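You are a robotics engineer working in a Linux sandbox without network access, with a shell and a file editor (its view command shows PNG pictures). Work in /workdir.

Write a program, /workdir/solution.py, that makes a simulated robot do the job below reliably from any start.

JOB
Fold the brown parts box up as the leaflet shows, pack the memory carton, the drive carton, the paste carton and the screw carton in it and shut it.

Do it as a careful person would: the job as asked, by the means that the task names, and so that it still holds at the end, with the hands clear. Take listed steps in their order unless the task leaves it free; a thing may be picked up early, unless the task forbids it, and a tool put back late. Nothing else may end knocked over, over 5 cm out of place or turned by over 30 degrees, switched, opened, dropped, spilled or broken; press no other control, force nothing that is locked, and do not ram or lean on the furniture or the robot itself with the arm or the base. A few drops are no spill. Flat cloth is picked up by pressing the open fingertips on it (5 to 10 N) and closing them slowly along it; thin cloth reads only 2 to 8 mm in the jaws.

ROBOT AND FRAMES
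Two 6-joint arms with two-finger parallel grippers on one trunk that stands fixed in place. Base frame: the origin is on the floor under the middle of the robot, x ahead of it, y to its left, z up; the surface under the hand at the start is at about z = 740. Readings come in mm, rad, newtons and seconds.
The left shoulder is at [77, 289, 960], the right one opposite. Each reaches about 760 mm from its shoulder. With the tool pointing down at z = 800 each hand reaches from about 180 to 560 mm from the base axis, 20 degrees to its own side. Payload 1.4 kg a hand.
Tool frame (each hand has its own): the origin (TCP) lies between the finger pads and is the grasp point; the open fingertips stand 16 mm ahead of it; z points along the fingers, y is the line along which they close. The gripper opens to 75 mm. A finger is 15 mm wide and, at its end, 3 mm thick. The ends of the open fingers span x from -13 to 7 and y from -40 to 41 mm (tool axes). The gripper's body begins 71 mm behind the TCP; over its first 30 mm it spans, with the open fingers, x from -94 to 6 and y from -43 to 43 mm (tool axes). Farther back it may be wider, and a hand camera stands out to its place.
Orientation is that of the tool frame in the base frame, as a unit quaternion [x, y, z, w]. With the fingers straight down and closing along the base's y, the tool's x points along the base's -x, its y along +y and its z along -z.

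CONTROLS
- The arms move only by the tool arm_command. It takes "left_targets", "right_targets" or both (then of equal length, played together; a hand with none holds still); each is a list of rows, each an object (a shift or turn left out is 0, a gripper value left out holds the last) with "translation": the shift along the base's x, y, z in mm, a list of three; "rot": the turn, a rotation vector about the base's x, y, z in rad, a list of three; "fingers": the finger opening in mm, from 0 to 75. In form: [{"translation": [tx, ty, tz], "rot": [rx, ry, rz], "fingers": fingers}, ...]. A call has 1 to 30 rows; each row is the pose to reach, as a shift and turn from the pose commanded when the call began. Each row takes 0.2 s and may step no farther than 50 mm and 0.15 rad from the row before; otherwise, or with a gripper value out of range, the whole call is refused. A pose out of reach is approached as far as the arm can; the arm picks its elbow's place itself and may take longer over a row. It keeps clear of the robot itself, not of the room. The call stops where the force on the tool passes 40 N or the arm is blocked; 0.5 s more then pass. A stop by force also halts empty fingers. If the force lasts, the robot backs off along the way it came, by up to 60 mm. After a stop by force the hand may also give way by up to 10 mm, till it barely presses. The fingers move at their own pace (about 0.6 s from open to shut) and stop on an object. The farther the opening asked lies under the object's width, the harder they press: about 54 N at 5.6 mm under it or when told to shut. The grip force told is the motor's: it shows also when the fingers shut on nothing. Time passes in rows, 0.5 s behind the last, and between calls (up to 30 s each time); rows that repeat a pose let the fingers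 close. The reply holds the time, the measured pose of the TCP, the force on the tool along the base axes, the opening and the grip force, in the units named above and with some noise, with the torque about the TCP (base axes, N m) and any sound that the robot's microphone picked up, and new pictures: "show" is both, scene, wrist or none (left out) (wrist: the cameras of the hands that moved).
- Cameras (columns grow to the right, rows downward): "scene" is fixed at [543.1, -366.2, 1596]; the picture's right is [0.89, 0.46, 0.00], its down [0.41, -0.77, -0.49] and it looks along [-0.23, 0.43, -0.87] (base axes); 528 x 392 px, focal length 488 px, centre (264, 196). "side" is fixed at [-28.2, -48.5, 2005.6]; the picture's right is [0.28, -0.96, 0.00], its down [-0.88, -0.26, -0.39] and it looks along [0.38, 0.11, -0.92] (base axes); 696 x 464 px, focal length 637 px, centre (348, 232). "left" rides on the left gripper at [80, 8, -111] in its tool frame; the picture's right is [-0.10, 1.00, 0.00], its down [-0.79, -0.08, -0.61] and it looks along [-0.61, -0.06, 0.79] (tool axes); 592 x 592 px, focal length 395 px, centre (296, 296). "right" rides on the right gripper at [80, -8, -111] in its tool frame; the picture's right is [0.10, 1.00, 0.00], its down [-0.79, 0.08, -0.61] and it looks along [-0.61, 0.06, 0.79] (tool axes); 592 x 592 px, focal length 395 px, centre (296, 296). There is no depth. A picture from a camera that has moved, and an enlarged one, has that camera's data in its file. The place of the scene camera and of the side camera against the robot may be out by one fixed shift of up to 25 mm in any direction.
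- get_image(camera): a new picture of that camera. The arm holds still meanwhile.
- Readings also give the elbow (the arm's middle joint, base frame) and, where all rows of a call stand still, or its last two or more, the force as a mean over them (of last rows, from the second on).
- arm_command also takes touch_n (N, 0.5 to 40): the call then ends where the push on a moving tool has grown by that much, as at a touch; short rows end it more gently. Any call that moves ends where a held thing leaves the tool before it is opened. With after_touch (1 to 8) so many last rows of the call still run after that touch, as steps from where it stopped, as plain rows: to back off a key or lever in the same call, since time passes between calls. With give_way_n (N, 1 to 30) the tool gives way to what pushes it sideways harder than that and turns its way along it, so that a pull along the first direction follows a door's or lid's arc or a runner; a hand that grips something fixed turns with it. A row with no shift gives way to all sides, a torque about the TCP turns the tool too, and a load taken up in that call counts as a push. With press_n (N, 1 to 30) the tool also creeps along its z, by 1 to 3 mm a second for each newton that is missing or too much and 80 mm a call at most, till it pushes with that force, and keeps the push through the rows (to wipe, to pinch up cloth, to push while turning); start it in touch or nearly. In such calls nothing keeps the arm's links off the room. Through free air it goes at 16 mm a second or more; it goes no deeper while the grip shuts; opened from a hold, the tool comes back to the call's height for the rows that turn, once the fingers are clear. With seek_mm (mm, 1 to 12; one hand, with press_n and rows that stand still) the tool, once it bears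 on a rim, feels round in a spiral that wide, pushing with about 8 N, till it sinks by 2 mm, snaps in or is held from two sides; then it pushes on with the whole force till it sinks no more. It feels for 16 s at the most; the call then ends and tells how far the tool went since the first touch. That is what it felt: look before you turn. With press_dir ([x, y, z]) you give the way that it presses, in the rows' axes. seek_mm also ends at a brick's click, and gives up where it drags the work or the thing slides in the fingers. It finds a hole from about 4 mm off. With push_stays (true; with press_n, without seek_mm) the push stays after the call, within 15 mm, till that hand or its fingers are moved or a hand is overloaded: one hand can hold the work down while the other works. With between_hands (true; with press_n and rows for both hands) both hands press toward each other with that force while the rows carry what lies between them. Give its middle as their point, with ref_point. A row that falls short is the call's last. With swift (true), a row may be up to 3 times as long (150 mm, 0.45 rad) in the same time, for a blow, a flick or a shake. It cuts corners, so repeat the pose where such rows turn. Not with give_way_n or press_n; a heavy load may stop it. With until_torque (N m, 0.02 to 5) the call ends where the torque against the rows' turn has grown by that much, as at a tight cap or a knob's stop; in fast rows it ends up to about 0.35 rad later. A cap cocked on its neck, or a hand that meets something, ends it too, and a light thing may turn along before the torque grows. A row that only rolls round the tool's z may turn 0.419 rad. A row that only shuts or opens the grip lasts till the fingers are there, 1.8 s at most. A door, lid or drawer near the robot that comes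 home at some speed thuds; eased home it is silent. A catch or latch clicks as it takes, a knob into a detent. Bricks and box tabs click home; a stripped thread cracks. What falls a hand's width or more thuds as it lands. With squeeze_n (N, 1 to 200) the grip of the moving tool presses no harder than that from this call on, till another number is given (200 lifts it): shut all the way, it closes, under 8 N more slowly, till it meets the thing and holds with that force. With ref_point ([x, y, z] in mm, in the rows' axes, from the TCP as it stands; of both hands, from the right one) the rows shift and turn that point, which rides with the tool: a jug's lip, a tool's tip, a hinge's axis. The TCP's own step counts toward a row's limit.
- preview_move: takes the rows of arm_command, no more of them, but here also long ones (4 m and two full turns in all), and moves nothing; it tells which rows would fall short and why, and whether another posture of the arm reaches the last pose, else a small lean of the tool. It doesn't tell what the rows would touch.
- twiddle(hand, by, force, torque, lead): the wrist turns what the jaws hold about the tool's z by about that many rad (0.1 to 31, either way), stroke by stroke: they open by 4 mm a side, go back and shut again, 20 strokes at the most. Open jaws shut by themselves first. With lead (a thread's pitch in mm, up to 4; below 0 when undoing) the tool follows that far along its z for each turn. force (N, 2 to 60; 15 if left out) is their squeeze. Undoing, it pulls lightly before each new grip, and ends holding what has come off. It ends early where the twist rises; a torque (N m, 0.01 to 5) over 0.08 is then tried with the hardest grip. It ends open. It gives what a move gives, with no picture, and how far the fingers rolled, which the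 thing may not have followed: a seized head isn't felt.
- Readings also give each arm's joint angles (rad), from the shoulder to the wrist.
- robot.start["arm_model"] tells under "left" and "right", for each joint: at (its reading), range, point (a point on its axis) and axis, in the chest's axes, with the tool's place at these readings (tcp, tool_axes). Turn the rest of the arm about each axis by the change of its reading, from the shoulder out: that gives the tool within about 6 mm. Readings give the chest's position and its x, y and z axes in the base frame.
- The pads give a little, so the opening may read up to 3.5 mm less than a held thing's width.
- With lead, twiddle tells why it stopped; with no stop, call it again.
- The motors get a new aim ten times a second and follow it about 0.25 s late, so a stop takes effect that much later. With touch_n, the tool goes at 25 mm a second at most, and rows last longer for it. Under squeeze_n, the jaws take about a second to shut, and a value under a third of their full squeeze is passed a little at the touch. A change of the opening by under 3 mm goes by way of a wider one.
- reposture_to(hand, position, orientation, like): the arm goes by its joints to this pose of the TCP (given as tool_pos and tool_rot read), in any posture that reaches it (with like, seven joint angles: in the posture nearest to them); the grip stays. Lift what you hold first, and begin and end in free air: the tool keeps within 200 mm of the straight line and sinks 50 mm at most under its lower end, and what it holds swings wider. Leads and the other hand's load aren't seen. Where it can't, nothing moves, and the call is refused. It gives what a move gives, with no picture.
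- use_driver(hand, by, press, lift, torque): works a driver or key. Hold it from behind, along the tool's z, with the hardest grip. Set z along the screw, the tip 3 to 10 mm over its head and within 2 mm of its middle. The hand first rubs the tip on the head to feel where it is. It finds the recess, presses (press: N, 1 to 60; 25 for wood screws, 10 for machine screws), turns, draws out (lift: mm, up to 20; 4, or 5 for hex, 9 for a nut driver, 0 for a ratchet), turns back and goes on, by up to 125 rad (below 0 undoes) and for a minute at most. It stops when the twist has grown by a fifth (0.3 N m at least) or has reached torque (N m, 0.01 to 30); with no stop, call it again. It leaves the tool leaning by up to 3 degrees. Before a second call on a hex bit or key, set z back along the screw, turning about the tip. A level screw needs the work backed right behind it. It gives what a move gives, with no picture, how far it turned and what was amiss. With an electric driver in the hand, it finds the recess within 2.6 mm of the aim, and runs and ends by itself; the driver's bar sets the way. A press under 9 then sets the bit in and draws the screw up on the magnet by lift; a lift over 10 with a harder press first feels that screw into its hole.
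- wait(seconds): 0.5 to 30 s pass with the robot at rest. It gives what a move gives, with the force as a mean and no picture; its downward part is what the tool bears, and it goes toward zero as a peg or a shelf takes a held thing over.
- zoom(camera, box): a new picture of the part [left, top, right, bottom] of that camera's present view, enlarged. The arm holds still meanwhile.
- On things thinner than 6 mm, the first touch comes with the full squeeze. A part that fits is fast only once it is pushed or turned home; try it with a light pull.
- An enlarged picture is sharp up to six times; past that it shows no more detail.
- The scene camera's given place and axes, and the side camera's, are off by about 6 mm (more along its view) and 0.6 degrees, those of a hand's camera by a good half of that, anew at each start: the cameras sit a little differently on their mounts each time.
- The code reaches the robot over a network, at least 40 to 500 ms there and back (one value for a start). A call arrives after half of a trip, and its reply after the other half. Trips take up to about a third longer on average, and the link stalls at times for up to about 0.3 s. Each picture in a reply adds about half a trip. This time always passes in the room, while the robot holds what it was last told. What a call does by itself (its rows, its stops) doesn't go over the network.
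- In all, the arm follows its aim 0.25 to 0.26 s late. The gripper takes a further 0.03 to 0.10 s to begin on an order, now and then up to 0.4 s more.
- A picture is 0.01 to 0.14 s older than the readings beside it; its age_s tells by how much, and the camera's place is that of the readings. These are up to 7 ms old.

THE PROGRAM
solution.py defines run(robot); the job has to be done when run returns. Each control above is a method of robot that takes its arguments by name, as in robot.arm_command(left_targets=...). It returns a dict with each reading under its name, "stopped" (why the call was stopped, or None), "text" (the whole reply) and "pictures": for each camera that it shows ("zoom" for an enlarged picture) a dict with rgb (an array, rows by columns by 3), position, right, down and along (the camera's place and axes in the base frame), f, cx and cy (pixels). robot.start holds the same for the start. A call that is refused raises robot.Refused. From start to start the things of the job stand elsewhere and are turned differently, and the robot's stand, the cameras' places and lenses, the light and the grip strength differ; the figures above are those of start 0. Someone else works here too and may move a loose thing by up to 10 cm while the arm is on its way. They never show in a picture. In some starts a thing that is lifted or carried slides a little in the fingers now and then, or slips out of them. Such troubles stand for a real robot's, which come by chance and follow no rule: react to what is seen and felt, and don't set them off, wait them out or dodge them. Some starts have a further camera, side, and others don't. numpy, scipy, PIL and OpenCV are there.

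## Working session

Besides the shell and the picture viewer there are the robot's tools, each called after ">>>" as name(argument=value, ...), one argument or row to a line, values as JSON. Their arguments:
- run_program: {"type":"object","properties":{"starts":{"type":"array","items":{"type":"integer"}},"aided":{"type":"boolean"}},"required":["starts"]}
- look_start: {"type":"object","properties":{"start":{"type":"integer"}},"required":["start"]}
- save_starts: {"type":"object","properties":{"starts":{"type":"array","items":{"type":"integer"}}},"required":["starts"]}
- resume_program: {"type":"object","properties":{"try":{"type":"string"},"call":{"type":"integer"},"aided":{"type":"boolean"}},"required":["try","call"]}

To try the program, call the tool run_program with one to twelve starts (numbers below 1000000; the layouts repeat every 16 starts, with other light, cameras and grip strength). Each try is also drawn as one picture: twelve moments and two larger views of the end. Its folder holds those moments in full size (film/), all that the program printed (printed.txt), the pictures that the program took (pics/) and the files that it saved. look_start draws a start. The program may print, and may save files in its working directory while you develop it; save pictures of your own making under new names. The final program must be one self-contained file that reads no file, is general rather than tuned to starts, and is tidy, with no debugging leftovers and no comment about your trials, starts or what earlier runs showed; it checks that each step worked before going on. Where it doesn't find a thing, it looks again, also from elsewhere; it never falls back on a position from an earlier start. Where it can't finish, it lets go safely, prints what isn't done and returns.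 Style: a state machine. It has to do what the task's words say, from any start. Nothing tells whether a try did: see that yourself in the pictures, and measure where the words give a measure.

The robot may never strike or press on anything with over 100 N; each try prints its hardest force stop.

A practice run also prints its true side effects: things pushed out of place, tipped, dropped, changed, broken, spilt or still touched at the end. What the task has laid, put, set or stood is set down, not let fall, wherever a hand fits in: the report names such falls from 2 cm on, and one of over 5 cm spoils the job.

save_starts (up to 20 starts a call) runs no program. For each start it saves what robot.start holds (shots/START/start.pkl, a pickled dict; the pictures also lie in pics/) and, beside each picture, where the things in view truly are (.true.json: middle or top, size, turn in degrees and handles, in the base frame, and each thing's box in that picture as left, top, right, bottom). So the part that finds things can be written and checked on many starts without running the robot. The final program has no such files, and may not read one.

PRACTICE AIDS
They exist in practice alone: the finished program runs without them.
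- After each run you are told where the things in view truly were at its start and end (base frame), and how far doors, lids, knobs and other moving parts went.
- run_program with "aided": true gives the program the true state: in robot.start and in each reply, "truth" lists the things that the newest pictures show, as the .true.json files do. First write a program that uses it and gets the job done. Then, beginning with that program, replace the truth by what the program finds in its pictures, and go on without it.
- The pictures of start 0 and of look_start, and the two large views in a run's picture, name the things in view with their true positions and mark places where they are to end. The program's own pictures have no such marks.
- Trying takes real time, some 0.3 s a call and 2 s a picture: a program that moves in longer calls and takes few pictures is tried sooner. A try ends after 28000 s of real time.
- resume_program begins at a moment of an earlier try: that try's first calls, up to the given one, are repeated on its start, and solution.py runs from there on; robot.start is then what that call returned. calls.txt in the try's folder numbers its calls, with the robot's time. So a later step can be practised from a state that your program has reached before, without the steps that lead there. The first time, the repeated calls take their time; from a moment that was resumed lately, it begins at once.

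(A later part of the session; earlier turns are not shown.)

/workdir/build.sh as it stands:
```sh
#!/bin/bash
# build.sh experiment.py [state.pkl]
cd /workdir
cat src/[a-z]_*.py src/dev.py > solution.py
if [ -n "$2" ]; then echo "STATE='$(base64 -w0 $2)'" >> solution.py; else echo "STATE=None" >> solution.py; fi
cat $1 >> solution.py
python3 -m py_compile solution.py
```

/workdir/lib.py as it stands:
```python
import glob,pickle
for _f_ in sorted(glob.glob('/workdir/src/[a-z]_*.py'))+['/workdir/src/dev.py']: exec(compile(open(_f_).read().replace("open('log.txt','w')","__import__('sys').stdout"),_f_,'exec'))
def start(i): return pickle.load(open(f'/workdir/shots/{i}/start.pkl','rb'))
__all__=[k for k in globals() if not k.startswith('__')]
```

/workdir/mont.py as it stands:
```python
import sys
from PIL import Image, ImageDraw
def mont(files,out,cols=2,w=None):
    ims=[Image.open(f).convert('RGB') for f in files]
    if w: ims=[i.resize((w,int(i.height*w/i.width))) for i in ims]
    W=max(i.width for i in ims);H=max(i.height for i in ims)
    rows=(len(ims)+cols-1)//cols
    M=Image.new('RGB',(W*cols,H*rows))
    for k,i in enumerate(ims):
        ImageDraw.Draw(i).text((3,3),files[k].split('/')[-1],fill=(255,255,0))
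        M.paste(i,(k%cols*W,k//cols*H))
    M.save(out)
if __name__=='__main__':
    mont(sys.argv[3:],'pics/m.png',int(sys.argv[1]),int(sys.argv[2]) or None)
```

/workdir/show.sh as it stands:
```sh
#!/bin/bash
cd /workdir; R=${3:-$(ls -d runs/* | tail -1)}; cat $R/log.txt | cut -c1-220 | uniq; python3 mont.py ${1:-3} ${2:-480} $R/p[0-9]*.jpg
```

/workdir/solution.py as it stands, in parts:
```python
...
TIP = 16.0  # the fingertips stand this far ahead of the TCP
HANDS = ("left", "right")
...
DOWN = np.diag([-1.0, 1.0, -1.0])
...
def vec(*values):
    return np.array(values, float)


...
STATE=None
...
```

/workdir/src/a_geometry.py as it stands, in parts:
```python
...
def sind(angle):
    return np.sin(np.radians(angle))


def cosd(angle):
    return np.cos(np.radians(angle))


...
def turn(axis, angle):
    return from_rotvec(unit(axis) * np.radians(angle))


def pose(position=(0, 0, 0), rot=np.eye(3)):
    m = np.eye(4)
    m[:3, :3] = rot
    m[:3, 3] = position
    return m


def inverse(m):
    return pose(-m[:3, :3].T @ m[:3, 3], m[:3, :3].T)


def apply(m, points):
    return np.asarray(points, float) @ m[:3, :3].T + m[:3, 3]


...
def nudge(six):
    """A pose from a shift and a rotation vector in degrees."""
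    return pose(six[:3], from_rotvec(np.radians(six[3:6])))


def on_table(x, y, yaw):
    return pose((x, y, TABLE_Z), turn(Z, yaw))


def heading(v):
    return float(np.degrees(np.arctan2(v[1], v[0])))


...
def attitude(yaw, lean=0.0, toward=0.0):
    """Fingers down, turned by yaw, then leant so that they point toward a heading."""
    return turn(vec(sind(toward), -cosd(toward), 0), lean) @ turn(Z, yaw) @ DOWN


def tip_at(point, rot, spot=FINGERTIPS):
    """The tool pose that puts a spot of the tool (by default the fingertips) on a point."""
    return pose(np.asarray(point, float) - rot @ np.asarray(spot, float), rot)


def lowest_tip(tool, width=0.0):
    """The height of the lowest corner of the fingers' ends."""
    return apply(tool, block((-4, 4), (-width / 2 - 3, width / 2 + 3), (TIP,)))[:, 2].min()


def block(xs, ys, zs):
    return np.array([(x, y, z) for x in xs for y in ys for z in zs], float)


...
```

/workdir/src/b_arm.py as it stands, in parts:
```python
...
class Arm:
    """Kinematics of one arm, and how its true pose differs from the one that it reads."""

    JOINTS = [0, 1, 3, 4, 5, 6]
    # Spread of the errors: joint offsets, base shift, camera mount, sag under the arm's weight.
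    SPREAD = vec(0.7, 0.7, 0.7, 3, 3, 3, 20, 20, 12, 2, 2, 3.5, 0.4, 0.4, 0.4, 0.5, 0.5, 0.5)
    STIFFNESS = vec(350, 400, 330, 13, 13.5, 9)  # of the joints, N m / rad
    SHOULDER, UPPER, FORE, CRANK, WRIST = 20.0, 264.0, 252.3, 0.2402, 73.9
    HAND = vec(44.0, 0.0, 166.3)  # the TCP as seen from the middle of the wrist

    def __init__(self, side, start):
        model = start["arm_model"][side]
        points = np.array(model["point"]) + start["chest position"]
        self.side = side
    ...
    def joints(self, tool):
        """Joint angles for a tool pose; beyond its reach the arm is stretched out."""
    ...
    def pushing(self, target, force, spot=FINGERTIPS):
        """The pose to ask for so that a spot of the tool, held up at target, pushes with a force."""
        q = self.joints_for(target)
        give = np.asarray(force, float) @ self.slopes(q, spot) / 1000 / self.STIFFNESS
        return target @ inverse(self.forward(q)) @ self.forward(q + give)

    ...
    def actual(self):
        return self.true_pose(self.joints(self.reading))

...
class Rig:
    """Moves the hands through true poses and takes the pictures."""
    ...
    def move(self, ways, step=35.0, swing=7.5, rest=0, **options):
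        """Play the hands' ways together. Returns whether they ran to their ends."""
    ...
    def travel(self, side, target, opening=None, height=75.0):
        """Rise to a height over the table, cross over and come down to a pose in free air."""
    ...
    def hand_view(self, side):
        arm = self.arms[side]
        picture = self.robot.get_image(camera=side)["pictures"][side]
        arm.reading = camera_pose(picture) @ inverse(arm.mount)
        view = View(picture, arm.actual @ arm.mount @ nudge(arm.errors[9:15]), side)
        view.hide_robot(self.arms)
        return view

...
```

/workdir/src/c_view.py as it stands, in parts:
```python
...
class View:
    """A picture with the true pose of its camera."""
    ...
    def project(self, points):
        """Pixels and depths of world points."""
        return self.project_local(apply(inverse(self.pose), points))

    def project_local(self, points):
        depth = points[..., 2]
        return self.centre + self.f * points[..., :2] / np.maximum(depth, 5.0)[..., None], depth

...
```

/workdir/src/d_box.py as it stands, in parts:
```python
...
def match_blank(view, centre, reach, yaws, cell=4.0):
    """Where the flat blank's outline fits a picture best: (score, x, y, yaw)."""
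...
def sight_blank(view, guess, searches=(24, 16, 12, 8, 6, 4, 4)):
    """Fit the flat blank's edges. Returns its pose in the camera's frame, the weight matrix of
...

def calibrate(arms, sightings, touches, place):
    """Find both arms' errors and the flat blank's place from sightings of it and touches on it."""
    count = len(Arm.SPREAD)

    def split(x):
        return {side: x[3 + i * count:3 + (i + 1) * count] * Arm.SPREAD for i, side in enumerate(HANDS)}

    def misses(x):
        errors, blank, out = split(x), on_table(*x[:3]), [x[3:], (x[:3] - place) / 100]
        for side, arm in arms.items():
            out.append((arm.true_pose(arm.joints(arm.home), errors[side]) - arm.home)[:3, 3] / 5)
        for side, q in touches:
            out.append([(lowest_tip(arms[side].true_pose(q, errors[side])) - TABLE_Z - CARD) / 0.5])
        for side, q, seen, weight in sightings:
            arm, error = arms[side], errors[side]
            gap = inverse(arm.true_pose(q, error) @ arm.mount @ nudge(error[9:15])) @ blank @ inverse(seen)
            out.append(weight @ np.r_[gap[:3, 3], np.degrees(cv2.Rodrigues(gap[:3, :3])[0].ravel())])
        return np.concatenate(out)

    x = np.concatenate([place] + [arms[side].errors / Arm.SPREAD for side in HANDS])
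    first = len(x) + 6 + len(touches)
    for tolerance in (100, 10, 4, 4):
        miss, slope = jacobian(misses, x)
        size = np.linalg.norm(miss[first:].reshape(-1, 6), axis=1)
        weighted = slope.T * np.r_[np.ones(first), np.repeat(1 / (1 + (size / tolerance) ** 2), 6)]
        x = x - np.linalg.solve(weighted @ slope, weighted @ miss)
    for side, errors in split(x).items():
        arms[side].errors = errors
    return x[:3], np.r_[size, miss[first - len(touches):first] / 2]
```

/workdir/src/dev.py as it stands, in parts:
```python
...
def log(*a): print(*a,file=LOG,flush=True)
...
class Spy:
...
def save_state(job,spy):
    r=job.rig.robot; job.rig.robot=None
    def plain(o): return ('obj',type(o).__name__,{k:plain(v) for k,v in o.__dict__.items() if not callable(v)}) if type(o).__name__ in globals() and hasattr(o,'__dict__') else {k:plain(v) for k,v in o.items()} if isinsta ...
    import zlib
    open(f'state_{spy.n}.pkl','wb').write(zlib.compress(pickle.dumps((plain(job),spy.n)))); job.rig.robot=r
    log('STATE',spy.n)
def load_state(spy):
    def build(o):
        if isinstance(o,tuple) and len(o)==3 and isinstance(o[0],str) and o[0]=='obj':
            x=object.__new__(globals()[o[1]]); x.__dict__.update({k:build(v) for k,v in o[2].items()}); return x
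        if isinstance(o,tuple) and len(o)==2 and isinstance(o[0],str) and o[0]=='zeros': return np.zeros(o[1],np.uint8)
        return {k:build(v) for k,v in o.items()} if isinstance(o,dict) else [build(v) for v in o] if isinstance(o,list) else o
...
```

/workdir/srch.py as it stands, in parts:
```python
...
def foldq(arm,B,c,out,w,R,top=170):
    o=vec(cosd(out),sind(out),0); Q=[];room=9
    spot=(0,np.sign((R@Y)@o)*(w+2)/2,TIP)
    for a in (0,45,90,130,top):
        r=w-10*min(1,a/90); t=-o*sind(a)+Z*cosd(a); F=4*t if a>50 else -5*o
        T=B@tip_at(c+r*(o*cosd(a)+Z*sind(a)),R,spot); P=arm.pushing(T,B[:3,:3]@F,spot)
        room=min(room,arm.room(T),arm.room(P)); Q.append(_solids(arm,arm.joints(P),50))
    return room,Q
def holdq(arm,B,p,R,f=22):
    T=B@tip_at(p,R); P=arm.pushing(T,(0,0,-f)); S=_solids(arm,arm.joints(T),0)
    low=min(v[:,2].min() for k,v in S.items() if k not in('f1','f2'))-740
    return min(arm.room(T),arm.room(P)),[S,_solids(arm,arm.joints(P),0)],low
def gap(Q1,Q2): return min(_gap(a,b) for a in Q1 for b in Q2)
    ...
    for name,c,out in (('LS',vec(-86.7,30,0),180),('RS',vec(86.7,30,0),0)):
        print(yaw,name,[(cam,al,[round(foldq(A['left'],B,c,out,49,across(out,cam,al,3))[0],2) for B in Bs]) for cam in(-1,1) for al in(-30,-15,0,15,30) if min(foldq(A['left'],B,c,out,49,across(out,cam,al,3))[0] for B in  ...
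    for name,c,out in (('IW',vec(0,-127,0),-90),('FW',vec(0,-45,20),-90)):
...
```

```bash
cd /workdir && cat > exp/e1.py <<'EOF'
def level(angle): return vec(cosd(angle),sind(angle),0)
def across(out,cam,along,inward=0):
    l=np.cross(Z,level(out))*cam
    return turn(np.cross(Z,level(out)),inward)@attitude(heading(-l),along,heading(l))
def moment(angle,length): return 4.5*length/136*(4.4+min(angle,24)+0.41*max(0,angle-24))
class Job:
    @property
    def B(j): return on_table(*j.place)
    def at(j,p,R,spot=FINGERTIPS): return j.B@tip_at(p,R,spot)
    def push(j,h,p,R,F,spot=FINGERTIPS): return j.rig.arms[h].pushing(j.at(p,R,spot),j.B[:3,:3]@F,spot)
    def peek(j,p=(0,0,20),size=420,cam='scene'): j.rig.robot.peek(cam,j.cams[cam],apply(j.B,p),size)
    def true_place(j):
        spy=j.rig.robot; q=spy.quiet; spy.quiet=True; spy.truth.pop('brown parts box',0); spy.get_image(camera='scene'); spy.quiet=q; t=spy.truth
        a=np.array(t['front wall']['axis']); return vec(*t['brown parts box']['centre'][:2],heading(-a))
    def sync(j): j.place=j.true_place()+j.off; log('place',j.place)
    def park(j,h): j.rig.travel(h,pose((290,280 if h=='left' else -230,900),DOWN))
    def hold(j,h,p,R,f=22):
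        p=vec(*p,3); p[2]+=743-lowest_tip(j.at(p,R)); j.rig.travel(h,j.at(p+6*Z,R),0); j.rig.move({h:[j.at(p,R),j.push(h,p,R,(0,0,-3)),j.push(h,p-Z,R,(0,0,-f))]},step=10)
    def lift(j,h,d=15):
        a=j.rig.arms[h]; j.rig.move({h:[a.actual,pose((0,0,d))@a.actual]},step=12)
    def slide(j,h,p,R,goal):
        a=j.rig.arms[h]; p=vec(*p,3); j.rig.travel(h,j.at(p+6*Z,R),70); j.rig.move({h:[j.push(h,p,R,(0,0,-8))]},step=5)
        grip=inverse(j.B)@a.actual; G=on_table(*goal)@grip; aim=G
        for _ in range(2):
            j.rig.move({h:[a.pushing(aim,(0,0,-8))]},step=10,swing=3); e=G[:3,3]-a.actual[:3,3]; aim=pose(e*(1,1,0))@aim
        j.lift(h); j.sync()
    def fold(j,h,c,out,width,length,R,top,look=None):
        o=level(out); s=np.sign((R@Y)@o); c=vec(*c,0); a=j.rig.arms[h]
        x=4*np.sign(-(R@X)[2].round(2)); w0,w1=width+12,width+1; s0,s1=(x,s*w0/2,TIP),(x,s*w1/2,TIP)
        p0=c+o*(width+5)
        j.rig.travel(h,j.at(p0+8*Z,R,s0),w0)
        j.rig.move({h:[j.at(p0,R,s0),j.push(h,p0,R,(0,0,-6),s0)]},step=5)
        z=apply(inverse(j.B)@a.actual,s0)[2]; c[2]=z+0.3; p=c+o*width
        j.rig.move({h:[(j.push(h,p,R,-6*Z-2*o,s1),w1),w1,j.push(h,p,R,-5*Z-5*o,s1),j.push(h,p,R,-2*Z-5*o,s1)]},step=8)
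        way=[]
        for t in np.r_[0,4,np.linspace(10,top,int(top/10))]:
            r=width-10*np.clip((t-25)/65,0,1); rad=o*cosd(t)+Z*sind(t); tan=-o*sind(t)+Z*cosd(t)
            way.append(j.push(h,c+1.5*Z+r*rad-1.5*tan,R,tan*moment(t,length)/r-rad*5*max(0,1-t/70),s1))
        j.rig.move({h:way},step=14,rest=1)
        if look is not None: j.peek(look,300)
        back=[j.at(c+1.5*Z+(width-8+(top-t)*0.15)*(o*cosd(t)+Z*sind(t)),R,s1) for t in np.linspace(top,top-80,6)[1:]]
        j.rig.move({h:back+[pose((0,0,25))@back[-1]]},step=20)
        if look is not None: j.peek(look,300)
def setup(robot):
    spy=Spy(robot)
    if STATE: j=load_state(spy); spy.box=lambda:j.B; return j,spy
    j=Job(); j.rig=rig=Rig(spy); spy.rig=rig; j.cams={c:{k:v for k,v in robot.start['pictures'][c].items() if k!='rgb'} for c in('scene','side')}
    spy.quiet=True
    rig.move({'left':[pose((330,200,960),DOWN)],'right':[pose((300,-300,950),DOWN)]})
    v=rig.hand_view('left'); m=match_blank(v,(430,200),180,range(-36,37,3))
    j.place=np.array(m[1:]); S=[]; TO=[]
    views={'left':[((-90,20,200),0,0,0),((-20,30,150),-70,0,0),((-40,60,150),50,0,0),((0,-50,110),-20,25,-60),((0,-40,70),-60,10,180),((10,90,110),10,25,20),((-70,-40,70),-80,15,-90)],
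           'right':[((-70,-100,150),30,15,60),((0,-130,110),90,15,90),((-30,-60,110),0,30,70),((20,-60,120),60,35,50),((-70,-100,80),70,15,0),((30,-110,80),140,25,70)]}
    touches={'left':[((-70,30),attitude(-80)),((50,30),attitude(60,15,-60))],'right':[((-30,-100),attitude(30,15,0)),((20,-40),attitude(60,30,60))]}
    for h in HANDS:
        a=rig.arms[h]
        for k,(p,yaw,lean,to) in enumerate(views[h]):
            try: rig.travel(h,j.at(p,attitude(yaw,lean,to)),0)
            except Trouble as e: log(e); continue
            v=rig.hand_view(h); g=j.place
            if k<2: g=match_blank(v,g,70,g[2]+np.arange(-10,11,2))[1:]
            seen,W,n=sight_blank(v,on_table(*g))
            if n>80: S.append((h,a.joints(a.reading),seen,W))
            j.place,size=calibrate(rig.arms,S,TO,j.place)
        log(h,j.place,a.errors,size)
        for p,R in touches[h]:
            rig.travel(h,j.at((*p,14),R)); base=a.force[2]
            for z in np.arange(8,-14,-3):
                rig.move({h:[j.at((*p,z),R)]},rest=1)
                if a.force[2]>6: break
            log('touch',z,a.force,lowest_tip(a.actual)); TO.append((h,a.joints(a.reading))); j.lift(h)
        j.place,size=calibrate(rig.arms,S,TO,j.place); log(h,j.place,a.errors,size)
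        j.park(h)
    j.off=j.place-j.true_place(); log('off',j.off); spy.box=lambda:j.B; spy.quiet=False
    save_state(j,spy)
    return j,spy
EOF
cat > exp/e2.py <<'EOF'
def run(robot):
    j,spy=setup(robot); rig=j.rig
    j.slide('left',(0,30),attitude(0),(430,90,0))
    save_state(j,spy)
    j.park('left')
    j.hold('right',(10,-35),attitude(65,35,65))
    j.fold('left',(-86.7,30),180,49,136,across(180,-1,-15,3),170,(-60,0,20))
    j.fold('left',(86.7,30),0,49,136,across(0,1,-15,3),170,(60,0,20))
    j.park('left'); j.lift('right'); j.park('right'); j.peek(); j.sync(); save_state(j,spy)
EOF
cat > go.sh <<'EOF'
#!/bin/bash
cd /workdir; cat exp/e1.py exp/e2.py > exp/x.py; ./build.sh exp/x.py ${1:+$(ls runs/$1*/state_$2.pkl)}
EOF
chmod +x go.sh; ./go.sh
```

```text
(no output)
```

>>> run_program(
  starts=[3],
  aided=true,
)

```text
start 3: the program crashed; ended at 122 s after 82 calls; force stops 1, the hardest at 40 N; side effects: parcel is still touched; picture: runs/022_start3/film.png
truly, at the start (base frame, mm): brown parts box middle [459.0, 149.0, 741.0], turned -1.0 degrees; memory carton middle [562.0, -151.0, 749.0], turned 95.0 degrees; brown parts box inside top [459.0, 151.0, 743.0], turned -1.0 degrees; drive carton middle [674.0, -203.0, 749.0], turned 27.0 degrees; paste carton middle [597.0, -272.0, 750.0], turned 3.0 degrees; screw carton middle [416.0, -141.0, 750.0], turned 48.0 degrees; yellow tray middle [455.0, -330.0, 752.0], turned -90.0 degrees; brown parts box left side middle [347.0, 151.0, 741.0], turned to -0.0 degrees (shut 90.0, open 0.0); brown parts box left front ear middle [346.0, 53.0, 741.0], turned to -0.0 degrees (shut 90.0, open 0.0); thumb screw middle [433.0, -440.0, 789.0], turned -90.0 degrees; brown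 parts box left back ear middle [349.0, 247.0, 741.0], turned to 0.0 degrees (shut 90.0, open 0.0); brown parts box front wall middle [457.0, 53.0, 741.0], turned to -0.0 degrees (shut 90.0, open 0.0); thumb screw middle [517.0, -440.0, 789.0], turned -90.0 degrees; brown parts box inner wall middle [457.0, -2.0, 741.0], turned to 0.0 degrees (shut 90.0, open 0.0); brown parts box wall top middle [457.0, 25.0, 741.0], turned to -0.0 degrees (shut 90.0, open 0.0); cracked fan middle [565.0, -335.0, 747.0], turned -82.0 degrees
truly, at the end (base frame, mm): brown parts box middle [445.0, 92.0, 741.0], turned -1.0 degrees; memory carton middle [562.0, -151.0, 749.0], turned 95.0 degrees; brown parts box inside top [445.0, 93.0, 743.0], turned -1.0 degrees; drive carton middle [674.0, -203.0, 749.0], turned 27.0 degrees; paste carton middle [597.0, -272.0, 750.0], turned 3.0 degrees; screw carton middle [416.0, -141.0, 750.0], turned 48.0 degrees; brown parts box front wall middle [443.0, -5.0, 742.0], turned to 0.1 degrees (shut 90.0, open 0.0); brown parts box wall top middle [442.0, -32.0, 742.0], turned to 0.0 degrees (shut 90.0, open 0.0); brown parts box left side middle [334.0, 94.0, 741.0], turned to -0.0 degrees (shut 90.0, open 0.0); brown parts box inner wall middle [442.0, -60.0, 742.0], turned to -0.0 degrees (shut 90.0, open 0.0); brown parts box right side middle [557.0, 89.0, 742.0], turned to 0.2 degrees (shut 90.0, open 0.0); brown parts box right front ear middle [554.0, -9.0, 742.0], turned to 0.1 degrees (shut 90.0, open 0.0); brown parts box left back ear middle [337.0, 190.0, 742.0], turned to 0.3 degrees (shut 90.0, open 0.0); brown parts box left front ear middle [332.0, -3.0, 742.0], turned to 0.0 degrees (shut 90.0, open 0.0); brown parts box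 back wall middle [448.0, 188.0, 741.0], turned to -0.0 degrees (shut 90.0, open 0.0); brown parts box right back ear middle [559.0, 185.0, 742.0], turned to 0.3 degrees (shut 90.0, open 0.0)
truly, parts that move: brown parts box left side turns from 90 (shut) to 0 (open) degrees: -0 at the start, -1.1 to 0.9 on the way, -0 at the end; brown parts box left front ear turns from 90 (shut) to 0 (open) degrees: -0 at the start, -0 to -0 on the way, 0 at the end; brown parts box left back ear turns from 90 (shut) to 0 (open) degrees: 0 at the start, 0 to 0.3 on the way, 0.3 at the end; brown parts box front wall turns from 90 (shut) to 0 (open) degrees: -0 at the start, -0 to 0.1 on the way, 0.1 at the end; brown parts box inner wall turns from 90 (shut) to 0 (open) degrees: 0 at the start, 0 to 0 on the way, -0 at the end; brown parts box wall top turns from 90 (shut) to 0 (open) degrees: -0 at the start, -0 to -0 on the way, 0 at the end; brown parts box back wall turns from 90 (shut) to 0 (open) degrees: -0 at the start, -0 to -0 on the way, -0 at the end; brown parts box left lid wing turns from 90 (shut) to 0 (open) degrees: 0 at the start, 0 to 0 on the way, 0 at the end
Traceback (most recent call last):
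  File "solution.py", line 758, in run
    j.fold('left',(86.7,30),0,49,136,across(0,1,-15,3),170,(60,0,20))
    ~~~~~~^^^^^^^^^^^^^^^^^^^^^^^^^^^^^^^^^^^^^^^^^^^^^^^^^^^^^^^^^^^
  File "solution.py", line 705, in fold
    j.rig.travel(h,j.at(p0+8*Z,R,s0),w0)
    ~~~~~~~~~~~~^^^^^^^^^^^^^^^^^^^^^^^^
  File "solution.py", line 330, in travel
    raise Trouble(f"the {side} hand was stopped on its way")
<run_path>.Trouble: the left hand was stopped on its way
```

```bash
cd /workdir && ./show.sh 3 450
```

```text
left [456.8 147.7  -0.8] [ 0.   0.   0.3 -0.2  0.8 -2.  -1.  -3.2 -5.6 -2.  -1.8 -1.1  0.4 -0.2  0.1 -0.1  0.  -0. ] [1.7 1.7 2.8 2.  2.  1.5 1.3]
touch -10 [-2.4 -0.4 11.4] 735.1760289138641
touch -10 [-3.   0.7  7. ] 734.6362928776782
left [456.3 147.2  -0.9] [ 0.  -0.2  0.9 -1.   0.6 -2.  -0.3 -3.3  3.3 -1.8 -5.7  4.1  0.5 -0.2  0.1 -0.1  0.5  0.1] [ 2.1  2.4  2.3  2.3  1.8  2.4  1.7 -0.1 -0.4]
right [456.8 149.9  -0.4] [ 0.3  0.3  0.1  1.2  1.3  2.4  5.1 -0.4 -4.4  0.5  0.   8.5  0.1  0.  -0.1  0.2  0.1  0.2] [ 2.1  2.4  2.3  2.4  1.9  2.3  1.6  1.6  2.7  1.3  2.   3.1  0.6 -0.1 -0.4]
touch -7 [-2.4 -3.   7.9] 737.2890665052221
touch -7 [-2.7 -2.3  9.2] 737.5840343174297
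right [457.4 150.6  -0.3] [ 0.2  0.1  0.3  1.2  1.3  2.4  6.6 -0.3 -2.3  0.7 -2.6 12.3  0.1  0.  -0.1 -0.1  0.5  0.5] [ 2.1  2.4  2.3  2.4  1.9  2.3  1.6  2.   2.1  1.8  1.9  2.7  0.9 -0.1 -0.4 -0.4  0. ]
off [-1.6  1.6  0.2]
STATE 65
 #66 97s l tip(-0.6,29.7,10.4) lag(-1,-0,1) F(-1,-0,3) g70.2
 #67 98s l tip(0.3,30.7,2.3) lag(-3,0,4) F(1,-0,8) g70.1
 #68 100s l tip(-18.4,-19.2,4.0) lag(5,9,7) F(5,4,13) g69.8
 #69 101s l tip(-23.9,-30.3,4.0) lag(7,9,7) F(7,4,14) g69.6
 #70 102s l tip(-24.4,-28.0,16.6) lag(-0,2,-2) F(1,0,-2) g70.2
place [434.4  95.6  -1.5]
STATE 71
 #72 105s l tip(-147.4,181.9,144.3) lag(2,1,0) F(3,0,1) g70.2
 #73 108s r tip(10.4,-36.1,14.2) lag(0,-1,3) F(-2,-0,3) g0.0
 #74 110s r tip(3.3,-43.6,-1.6) lag(32,36,28) F(2,3,20) g0.0
 #75 114s l tip(-110.9,27.0,13.2) lag(-1,1,3) F(0,-0,2) g61.1
 #76 115s l tip(-110.8,28.6,3.9) lag(-0,1,3) F(-1,0,8) g61.1
 #77 117s l tip(-108.3,28.6,4.8) lag(-22,10,-3) F(-8,3,4) g51.0
 #78 120s l tip(-61.2,21.1,51.1) lag(-45,-4,41) F(-9,3,8) g49.4
   !#78 left hand out of reach, approached as far as the arm can: row 10 (row 10: the arm would meet the other arm; short by 4.0 mm and 0.0 rad)
 #79 T LS=-1 (436,94,741,-2,0)
 #80 121s l tip(-66.2,17.4,42.9) lag(-3,-8,-41) F(4,-1,-2) g50.1
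   !#80 stopped in row 3 (right hand): the force on the tool passed its limit at 40 N (the readings are from after the stop) (hand on the other arm); the commanded pose is now th
 #81 T (445,91,741,-1,0)
 #82 122s l tip(-58.7,18.8,76.6) lag(-168,-2,66) F(-7,1,-1) g60.6
   !#82 left hand out of reach, approached as far as the arm can: row 2 (row 2: the arm would meet the other arm; short by 17.0 mm and 0.0 rad)
```

```bash
cd /workdir && python3 - <<'EOF'
from lib import *
ims=[]
for i,h in ((3,'left'),(3,'right'),(4,'left'),(6,'left'),(9,'left'),(12,'left')):
    s=start(i); a=Arm(h,s); p=s['pictures'][h]; v=View(p,a.mount); im=cv2.resize(p['rgb'],None,fx=2,fy=2,interpolation=cv2.INTER_CUBIC)
    im=(255*(im/255.)**0.6).astype(np.uint8)
    for sg in(-1,1):
        for P in [(6,37.5,16),(-5,37.5,16),(6,40.5,16),(6,37.5,-8),(6,43.5,-8),(6,37.5,-50),(6,60.5,-50),(-28,37.5,-8),(-55,37.5,-36)]:
            q=v.project(vec(*P)*(1,sg,1))[0]*2+.5; cv2.circle(im,(int(q[0]),int(q[1])),2,(255,0,0),-1)
    ims.append(im[520:900,200:1000,::-1]); print(p['f'],p['rgb'].shape,a.mount[:3,3],a.width)
cv2.imwrite('pics/m.png',np.vstack([np.hstack(ims[k:k+2]) for k in range(0,6,2)]))
EOF
```

```text
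395.0 (592, 592, 3) [  79.8    7.8 -111.1] 75.0
395.0 (592, 592, 3) [  80.8   -8.  -111.1] 75.0
395.0 (592, 592, 3) [  79.9    7.2 -110.8] 75.0
395.0 (592, 592, 3) [  79.9    8.6 -110.9] 75.1
395.0 (592, 592, 3) [  80.4    8.3 -110.8] 75.0
395.0 (592, 592, 3) [  81.3    7.6 -110.4] 75.1
```

View /workdir/pics/m.png

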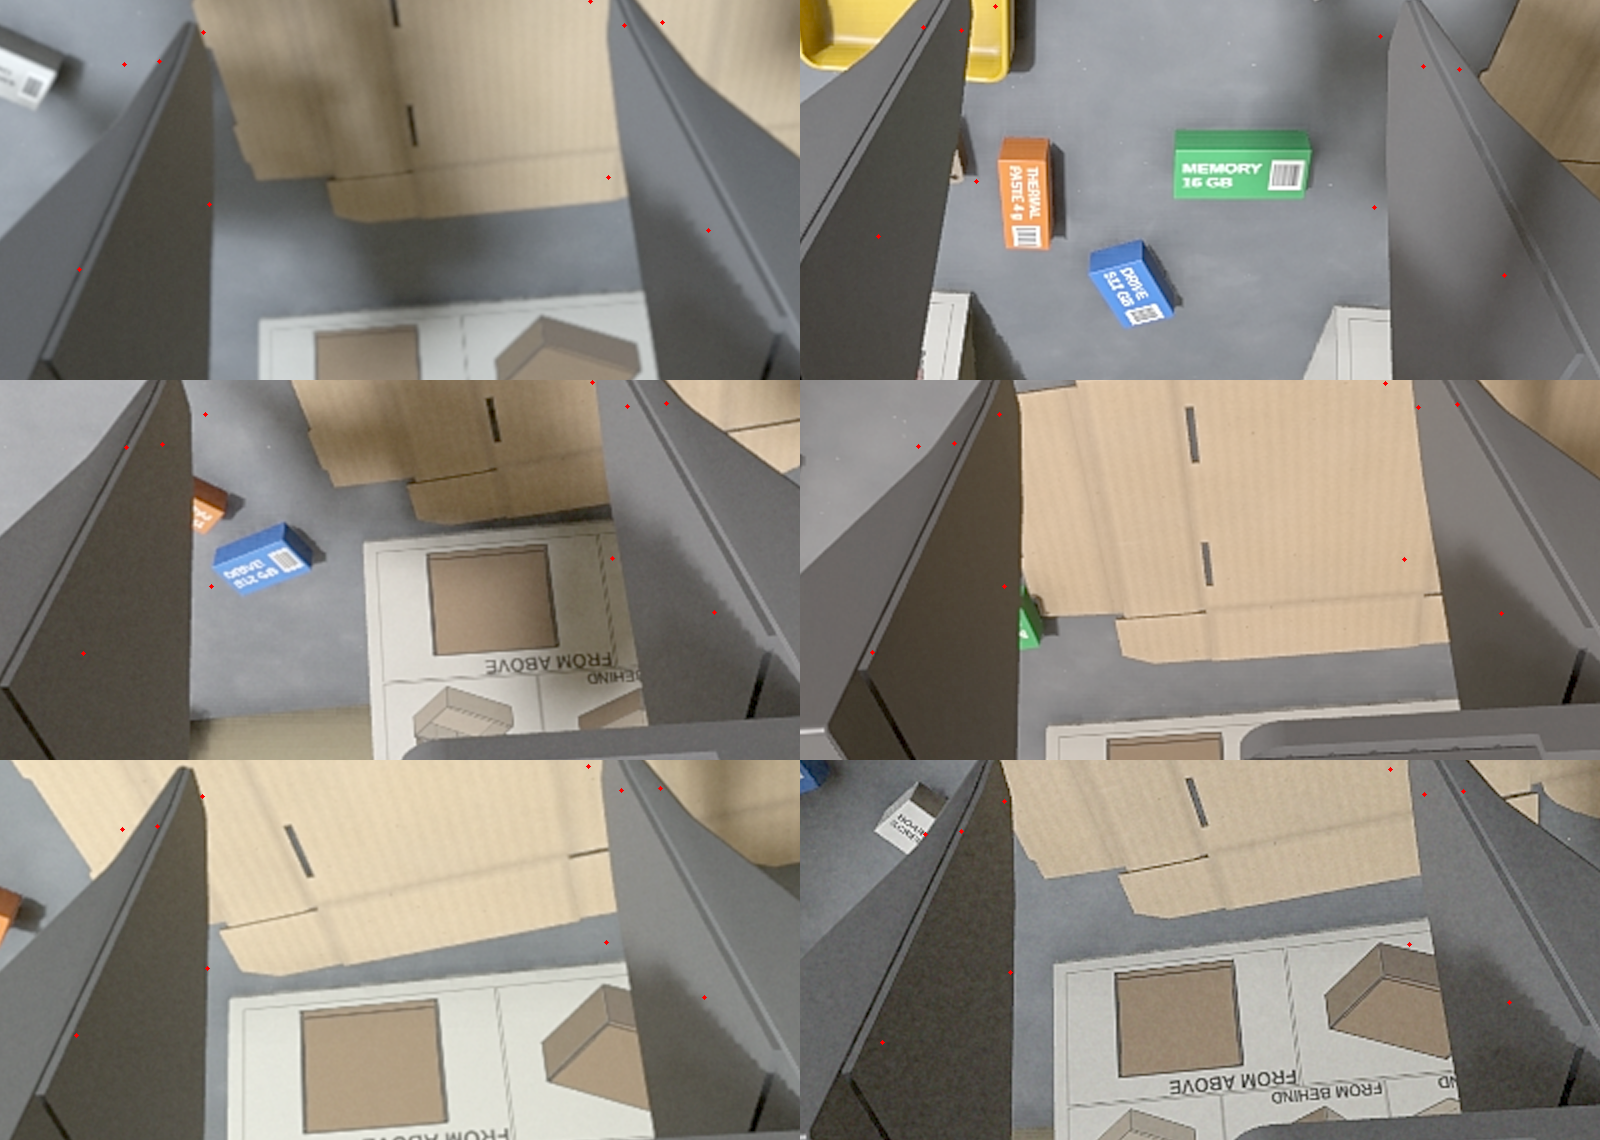

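```bash
cd /workdir && python3 - <<'EOF'
s=open('src/d_box.py').read()
s=s.replace('def calibrate(arms, sightings, touches, place):\n    """Find both arms\' errors and the flat blank\'s place from sightings of it and touches on it."""','''def finger_peaks(width):
    """The points of the two fingers that stand highest in the hand's picture."""
    return block((4.0,), (-width / 2 - 1.5, width / 2 + 1.5), (14.0,))


def sight_fingers(arm, views):
    """The rays to the fingers' peaks, from pictures with the card behind them, or None."""
    brown = np.sort([view.brown for view in views], axis=0)[len(views) * 2 // 3]
    view, rays = views[0], []
    for pixel in view.project_local(apply(inverse(arm.mount), finger_peaks(arm.width)))[0]:
        corner = np.round(pixel - (45, 40)).astype(int)
        patch = brown[corner[1]:corner[1] + 85, corner[0]:corner[0] + 90]
        card, finger = np.median(patch[:12]), np.percentile(patch[-12:], 4)
        _, labels, stats, _ = cv2.connectedComponentsWithStats((patch < (card + finger) / 2).astype(np.uint8))
        if card - finger < 0.06 or len(stats) < 2:
            return None
        rows, columns = np.nonzero(labels == 1 + stats[1:, cv2.CC_STAT_AREA].argmax())
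        if rows.min() == 0:
            return None
        peak = vec(columns[rows <= rows.min() + 2].mean(), rows.min() - 0.5)
        rays.append((corner + peak - view.centre) / view.f)
    return np.array(rays)


def calibrate(arms, sightings, fingers, touches, place):
    """Find both arms' errors and the flat blank's place from what the hands saw and felt."""''')
s=s.replace('''        for side, q in touches:''','''        for side, width, rays in fingers:
            peaks = apply(inverse(arms[side].mount @ nudge(errors[side][9:15])), finger_peaks(width))
            out.append((peaks[:, :2] / peaks[:, 2:] - rays).ravel() / vec(0.002, 0.005, 0.002, 0.005))
        for side, q in touches:''').replace("first = len(x) + 6 + len(touches)","first = len(x) + 6 + 4 * len(fingers) + len(touches)").replace("miss[first - len(touches):first] / 2]","miss[len(x) + 6:first]]")
open('src/d_box.py','w').write(s)
s=open('src/b_arm.py').read()
s=s.replace("2, 2, 3.5, 0.4","3, 3, 6, 0.4")
open('src/b_arm.py','w').write(s)
EOF
python3 - <<'EOF'
from lib import *
R=[]
for i in range(16):
  for h in HANDS:
    s=start(i); a=Arm(h,s); v=View(s['pictures'][h],a.mount); o=[]
    for pixel in v.project(finger_peaks(75))[0]:
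        corner = np.round(pixel - (45, 40)).astype(int)
        patch = v.brown[corner[1]:corner[1] + 85, corner[0]:corner[0] + 90]
        card, finger = np.median(patch[:12]), np.percentile(patch[-12:], 4)
        _, labels, stats, _ = cv2.connectedComponentsWithStats((patch < (card + finger) / 2).astype(np.uint8))
        if card-finger<0.08: continue
        rows, columns = np.nonzero(labels == 1 + stats[1:, cv2.CC_STAT_AREA].argmax())
        if rows.min()==0: continue
        o.append(corner+vec(columns[rows <= rows.min() + 2].mean(), rows.min() - 0.5)-pixel)
    if o: print(i,h,*o); R.append(np.mean(o,0))
print(np.median(R,0),np.mean(R,0),np.std(R,0),len(R))
EOF
```

```text
0 left [-44.8 -31.7] [-0.6  9.2]
1 left [  3.7 -13. ]
2 left [-2.8  3. ]
3 left [ 7.9 12.2]
4 left [  0.2 -12.4]
5 left [  7.8 -15.3]
5 right [ -2.5 -25.4]
6 left [13.5 -8.8]
6 right [23.8  8.2]
7 left [0.3 4. ]
8 left [  6.5 -12.1]
9 left [0.9 2.7] [6.5 0.7]
10 left [-9.8 -5.3] [ 2.8 -7.9]
11 left [-10.9  -5.8]
12 left [  8.5 -10. ]
13 left [16.9 -7.9]
13 right [-44.1  32. ]
14 left [ 2.5 -1.3] [-1.6 -0.8]
15 left [-0.9  3.8]
[ 0.5 -6.6] [ 0.3 -3.4] [14.3 12.3] 19
```

```bash
cd /workdir && sed -i 's/block((4.0,), (-width \/ 2 - 1.5, width \/ 2 + 1.5), (14.0,))/block((5.0,), (-width \/ 2 - 1.5, width \/ 2 + 1.5), (15.0,))/' src/d_box.py && cat > s2.py <<'EOF'
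from srch import *
Bs=[on_table(x,y,0) for x,y in ((370,150),(435,150))]
for name,u,out,cands in (('LS',-86.7,180,[(-1,-30),(-1,-15),(1,15),(1,30)]),('RS',86.7,0,[(1,-15),(1,-30),(-1,15),(-1,30)])):
  res=[]
  for cam,al in cands:
    W=[foldq(A['left'],B,vec(u,45,0),out,49,across(out,cam,al,3)) for B in Bs]
    for p in ((0,-50),(-np.sign(u)*25,-50)):
      for le,to,ro in ((30,70,0),(40,60,0),(40,90,0),(45,90,-70),(45,90,60)):
        H=[holdq(A['right'],B,(*p,3),attitude(to+ro,le,to)) for B in Bs]
        res.append((min(gap(w[1][2:],h[1][:1]) for w,h in zip(W,H)),round(min(w[0] for w in W),2),round(min(h[0] for h in H),2),round(H[0][2]),cam,al,p,le,to,ro))
  for r in sorted(res,reverse=True)[:40:2]: print(name,str(r).replace('np.float64',''))
EOF
python3 s2.py
```

```text
LS ((94, 'f1', 'f2'), (0.37), (0.69), 28, 1, 30, ((25.0), -50), 45, 90, -70)
LS ((91, 'f1', 'f2'), (0.37), (0.87), 28, 1, 30, (0, -50), 45, 90, -70)
LS ((83, 'cam', 'body'), (0.37), (0.32), 30, 1, 30, (0, -50), 45, 90, 60)
LS ((70, 'f2', 'body'), (0.33), (0.69), 28, -1, -30, ((25.0), -50), 45, 90, -70)
LS ((61, 'cam', 'body'), (0.37), (0.79), 35, 1, 30, ((25.0), -50), 40, 90, 0)
LS ((50, 'cam', 'body'), (0.37), (1.07), 35, 1, 30, ((25.0), -50), 40, 60, 0)
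LS ((47, 'f1', 'body'), (0.33), (0.28), 30, -1, -30, ((25.0), -50), 45, 90, 60)
LS ((43, 'f2', 'body'), (0.41), (0.69), 28, -1, -15, ((25.0), -50), 45, 90, -70)
LS ((42, 'cam', 'body'), (0.33), (0.28), 30, 1, 15, ((25.0), -50), 45, 90, 60)
LS ((37, 'f2', 'body'), (0.41), (0.87), 28, -1, -15, (0, -50), 45, 90, -70)
LS ((27, 'cam', 'body'), (0.33), (0.79), 35, 1, 15, ((25.0), -50), 40, 90, 0)
LS ((20, 'f1', 'f1'), (0.41), (0.28), 30, -1, -15, ((25.0), -50), 45, 90, 60)
LS ((19, 'cam', 'body'), (0.33), (1.07), 35, 1, 15, ((25.0), -50), 40, 60, 0)
LS ((16, 'f2', 'f1'), (0.33), (0.79), 35, -1, -30, ((25.0), -50), 40, 90, 0)
LS ((9, 'f2', 'f2'), (0.33), (1.14), 35, -1, -30, (0, -50), 40, 60, 0)
LS ((8, 'f2', 'f2'), (0.33), (1.07), 35, -1, -30, ((25.0), -50), 40, 60, 0)
LS ((0, 'f2', 'body'), (0.33), (0.72), 61, -1, -30, ((25.0), -50), 30, 70, 0)
LS ((0, 'body', 'f1'), (0.41), (0.95), 35, -1, -15, (0, -50), 40, 90, 0)
LS ((0, 'body', 'body'), (0.41), (1.14), 35, -1, -15, (0, -50), 40, 60, 0)
LS ((0, 'body', 'body'), (0.41), (0.72), 61, -1, -15, ((25.0), -50), 30, 70, 0)
RS ((92, 'f2', 'f1'), (0.45), (0.36), 30, -1, 30, ((-25.0), -50), 45, 90, 60)
RS ((90, 'f2', 'f1'), (0.45), (0.32), 30, -1, 30, (0, -50), 45, 90, 60)
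RS ((80, 'cam', 'j5'), (0.43), (0.36), 30, -1, 15, ((-25.0), -50), 45, 90, 60)
RS ((71, 'cam', 'f1'), (0.45), (1.09), 35, -1, 30, ((-25.0), -50), 40, 60, 0)
RS ((63, 'f1', 'body'), (0.44), (0.36), 30, 1, -30, ((-25.0), -50), 45, 90, 60)
RS ((60, 'cam', 'body'), (0.45), (1.04), 35, -1, 30, ((-25.0), -50), 40, 90, 0)
RS ((56, 'cam', 'body'), (0.43), (0.92), 28, -1, 15, ((-25.0), -50), 45, 90, -70)
RS ((52, 'f2', 'body'), (0.44), (0.87), 28, 1, -30, (0, -50), 45, 90, -70)
RS ((50, 'cam', 'j5'), (0.45), (1.0), 61, -1, 30, ((-25.0), -50), 30, 70, 0)
RS ((39, 'f1', 'body'), (0.37), (0.36), 30, 1, -15, ((-25.0), -50), 45, 90, 60)
RS ((31, 'f1', 'body'), (0.37), (0.32), 30, 1, -15, (0, -50), 45, 90, 60)
RS ((27, 'f2', 'body'), (0.37), (0.92), 28, 1, -15, ((-25.0), -50), 45, 90, -70)
RS ((25, 'cam', 'body'), (0.43), (1.04), 35, -1, 15, ((-25.0), -50), 40, 90, 0)
RS ((20, 'cam', 'body'), (0.43), (1.0), 61, -1, 15, ((-25.0), -50), 30, 70, 0)
RS ((16, 'f1', 'f1'), (0.44), (1.04), 35, 1, -30, ((-25.0), -50), 40, 90, 0)
RS ((10, 'f1', 'f2'), (0.44), (1.09), 35, 1, -30, ((-25.0), -50), 40, 60, 0)
RS ((0, 'f1', 'f2'), (0.44), (1.0), 61, 1, -30, ((-25.0), -50), 30, 70, 0)
RS ((0, 'body', 'f1'), (0.37), (1.09), 35, 1, -15, ((-25.0), -50), 40, 60, 0)
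RS ((0, 'body', 'f1'), (0.37), (0.95), 35, 1, -15, (0, -50), 40, 90, 0)
RS ((0, 'body', 'body'), (0.37), (1.0), 61, 1, -15, ((-25.0), -50), 30, 70, 0)
```

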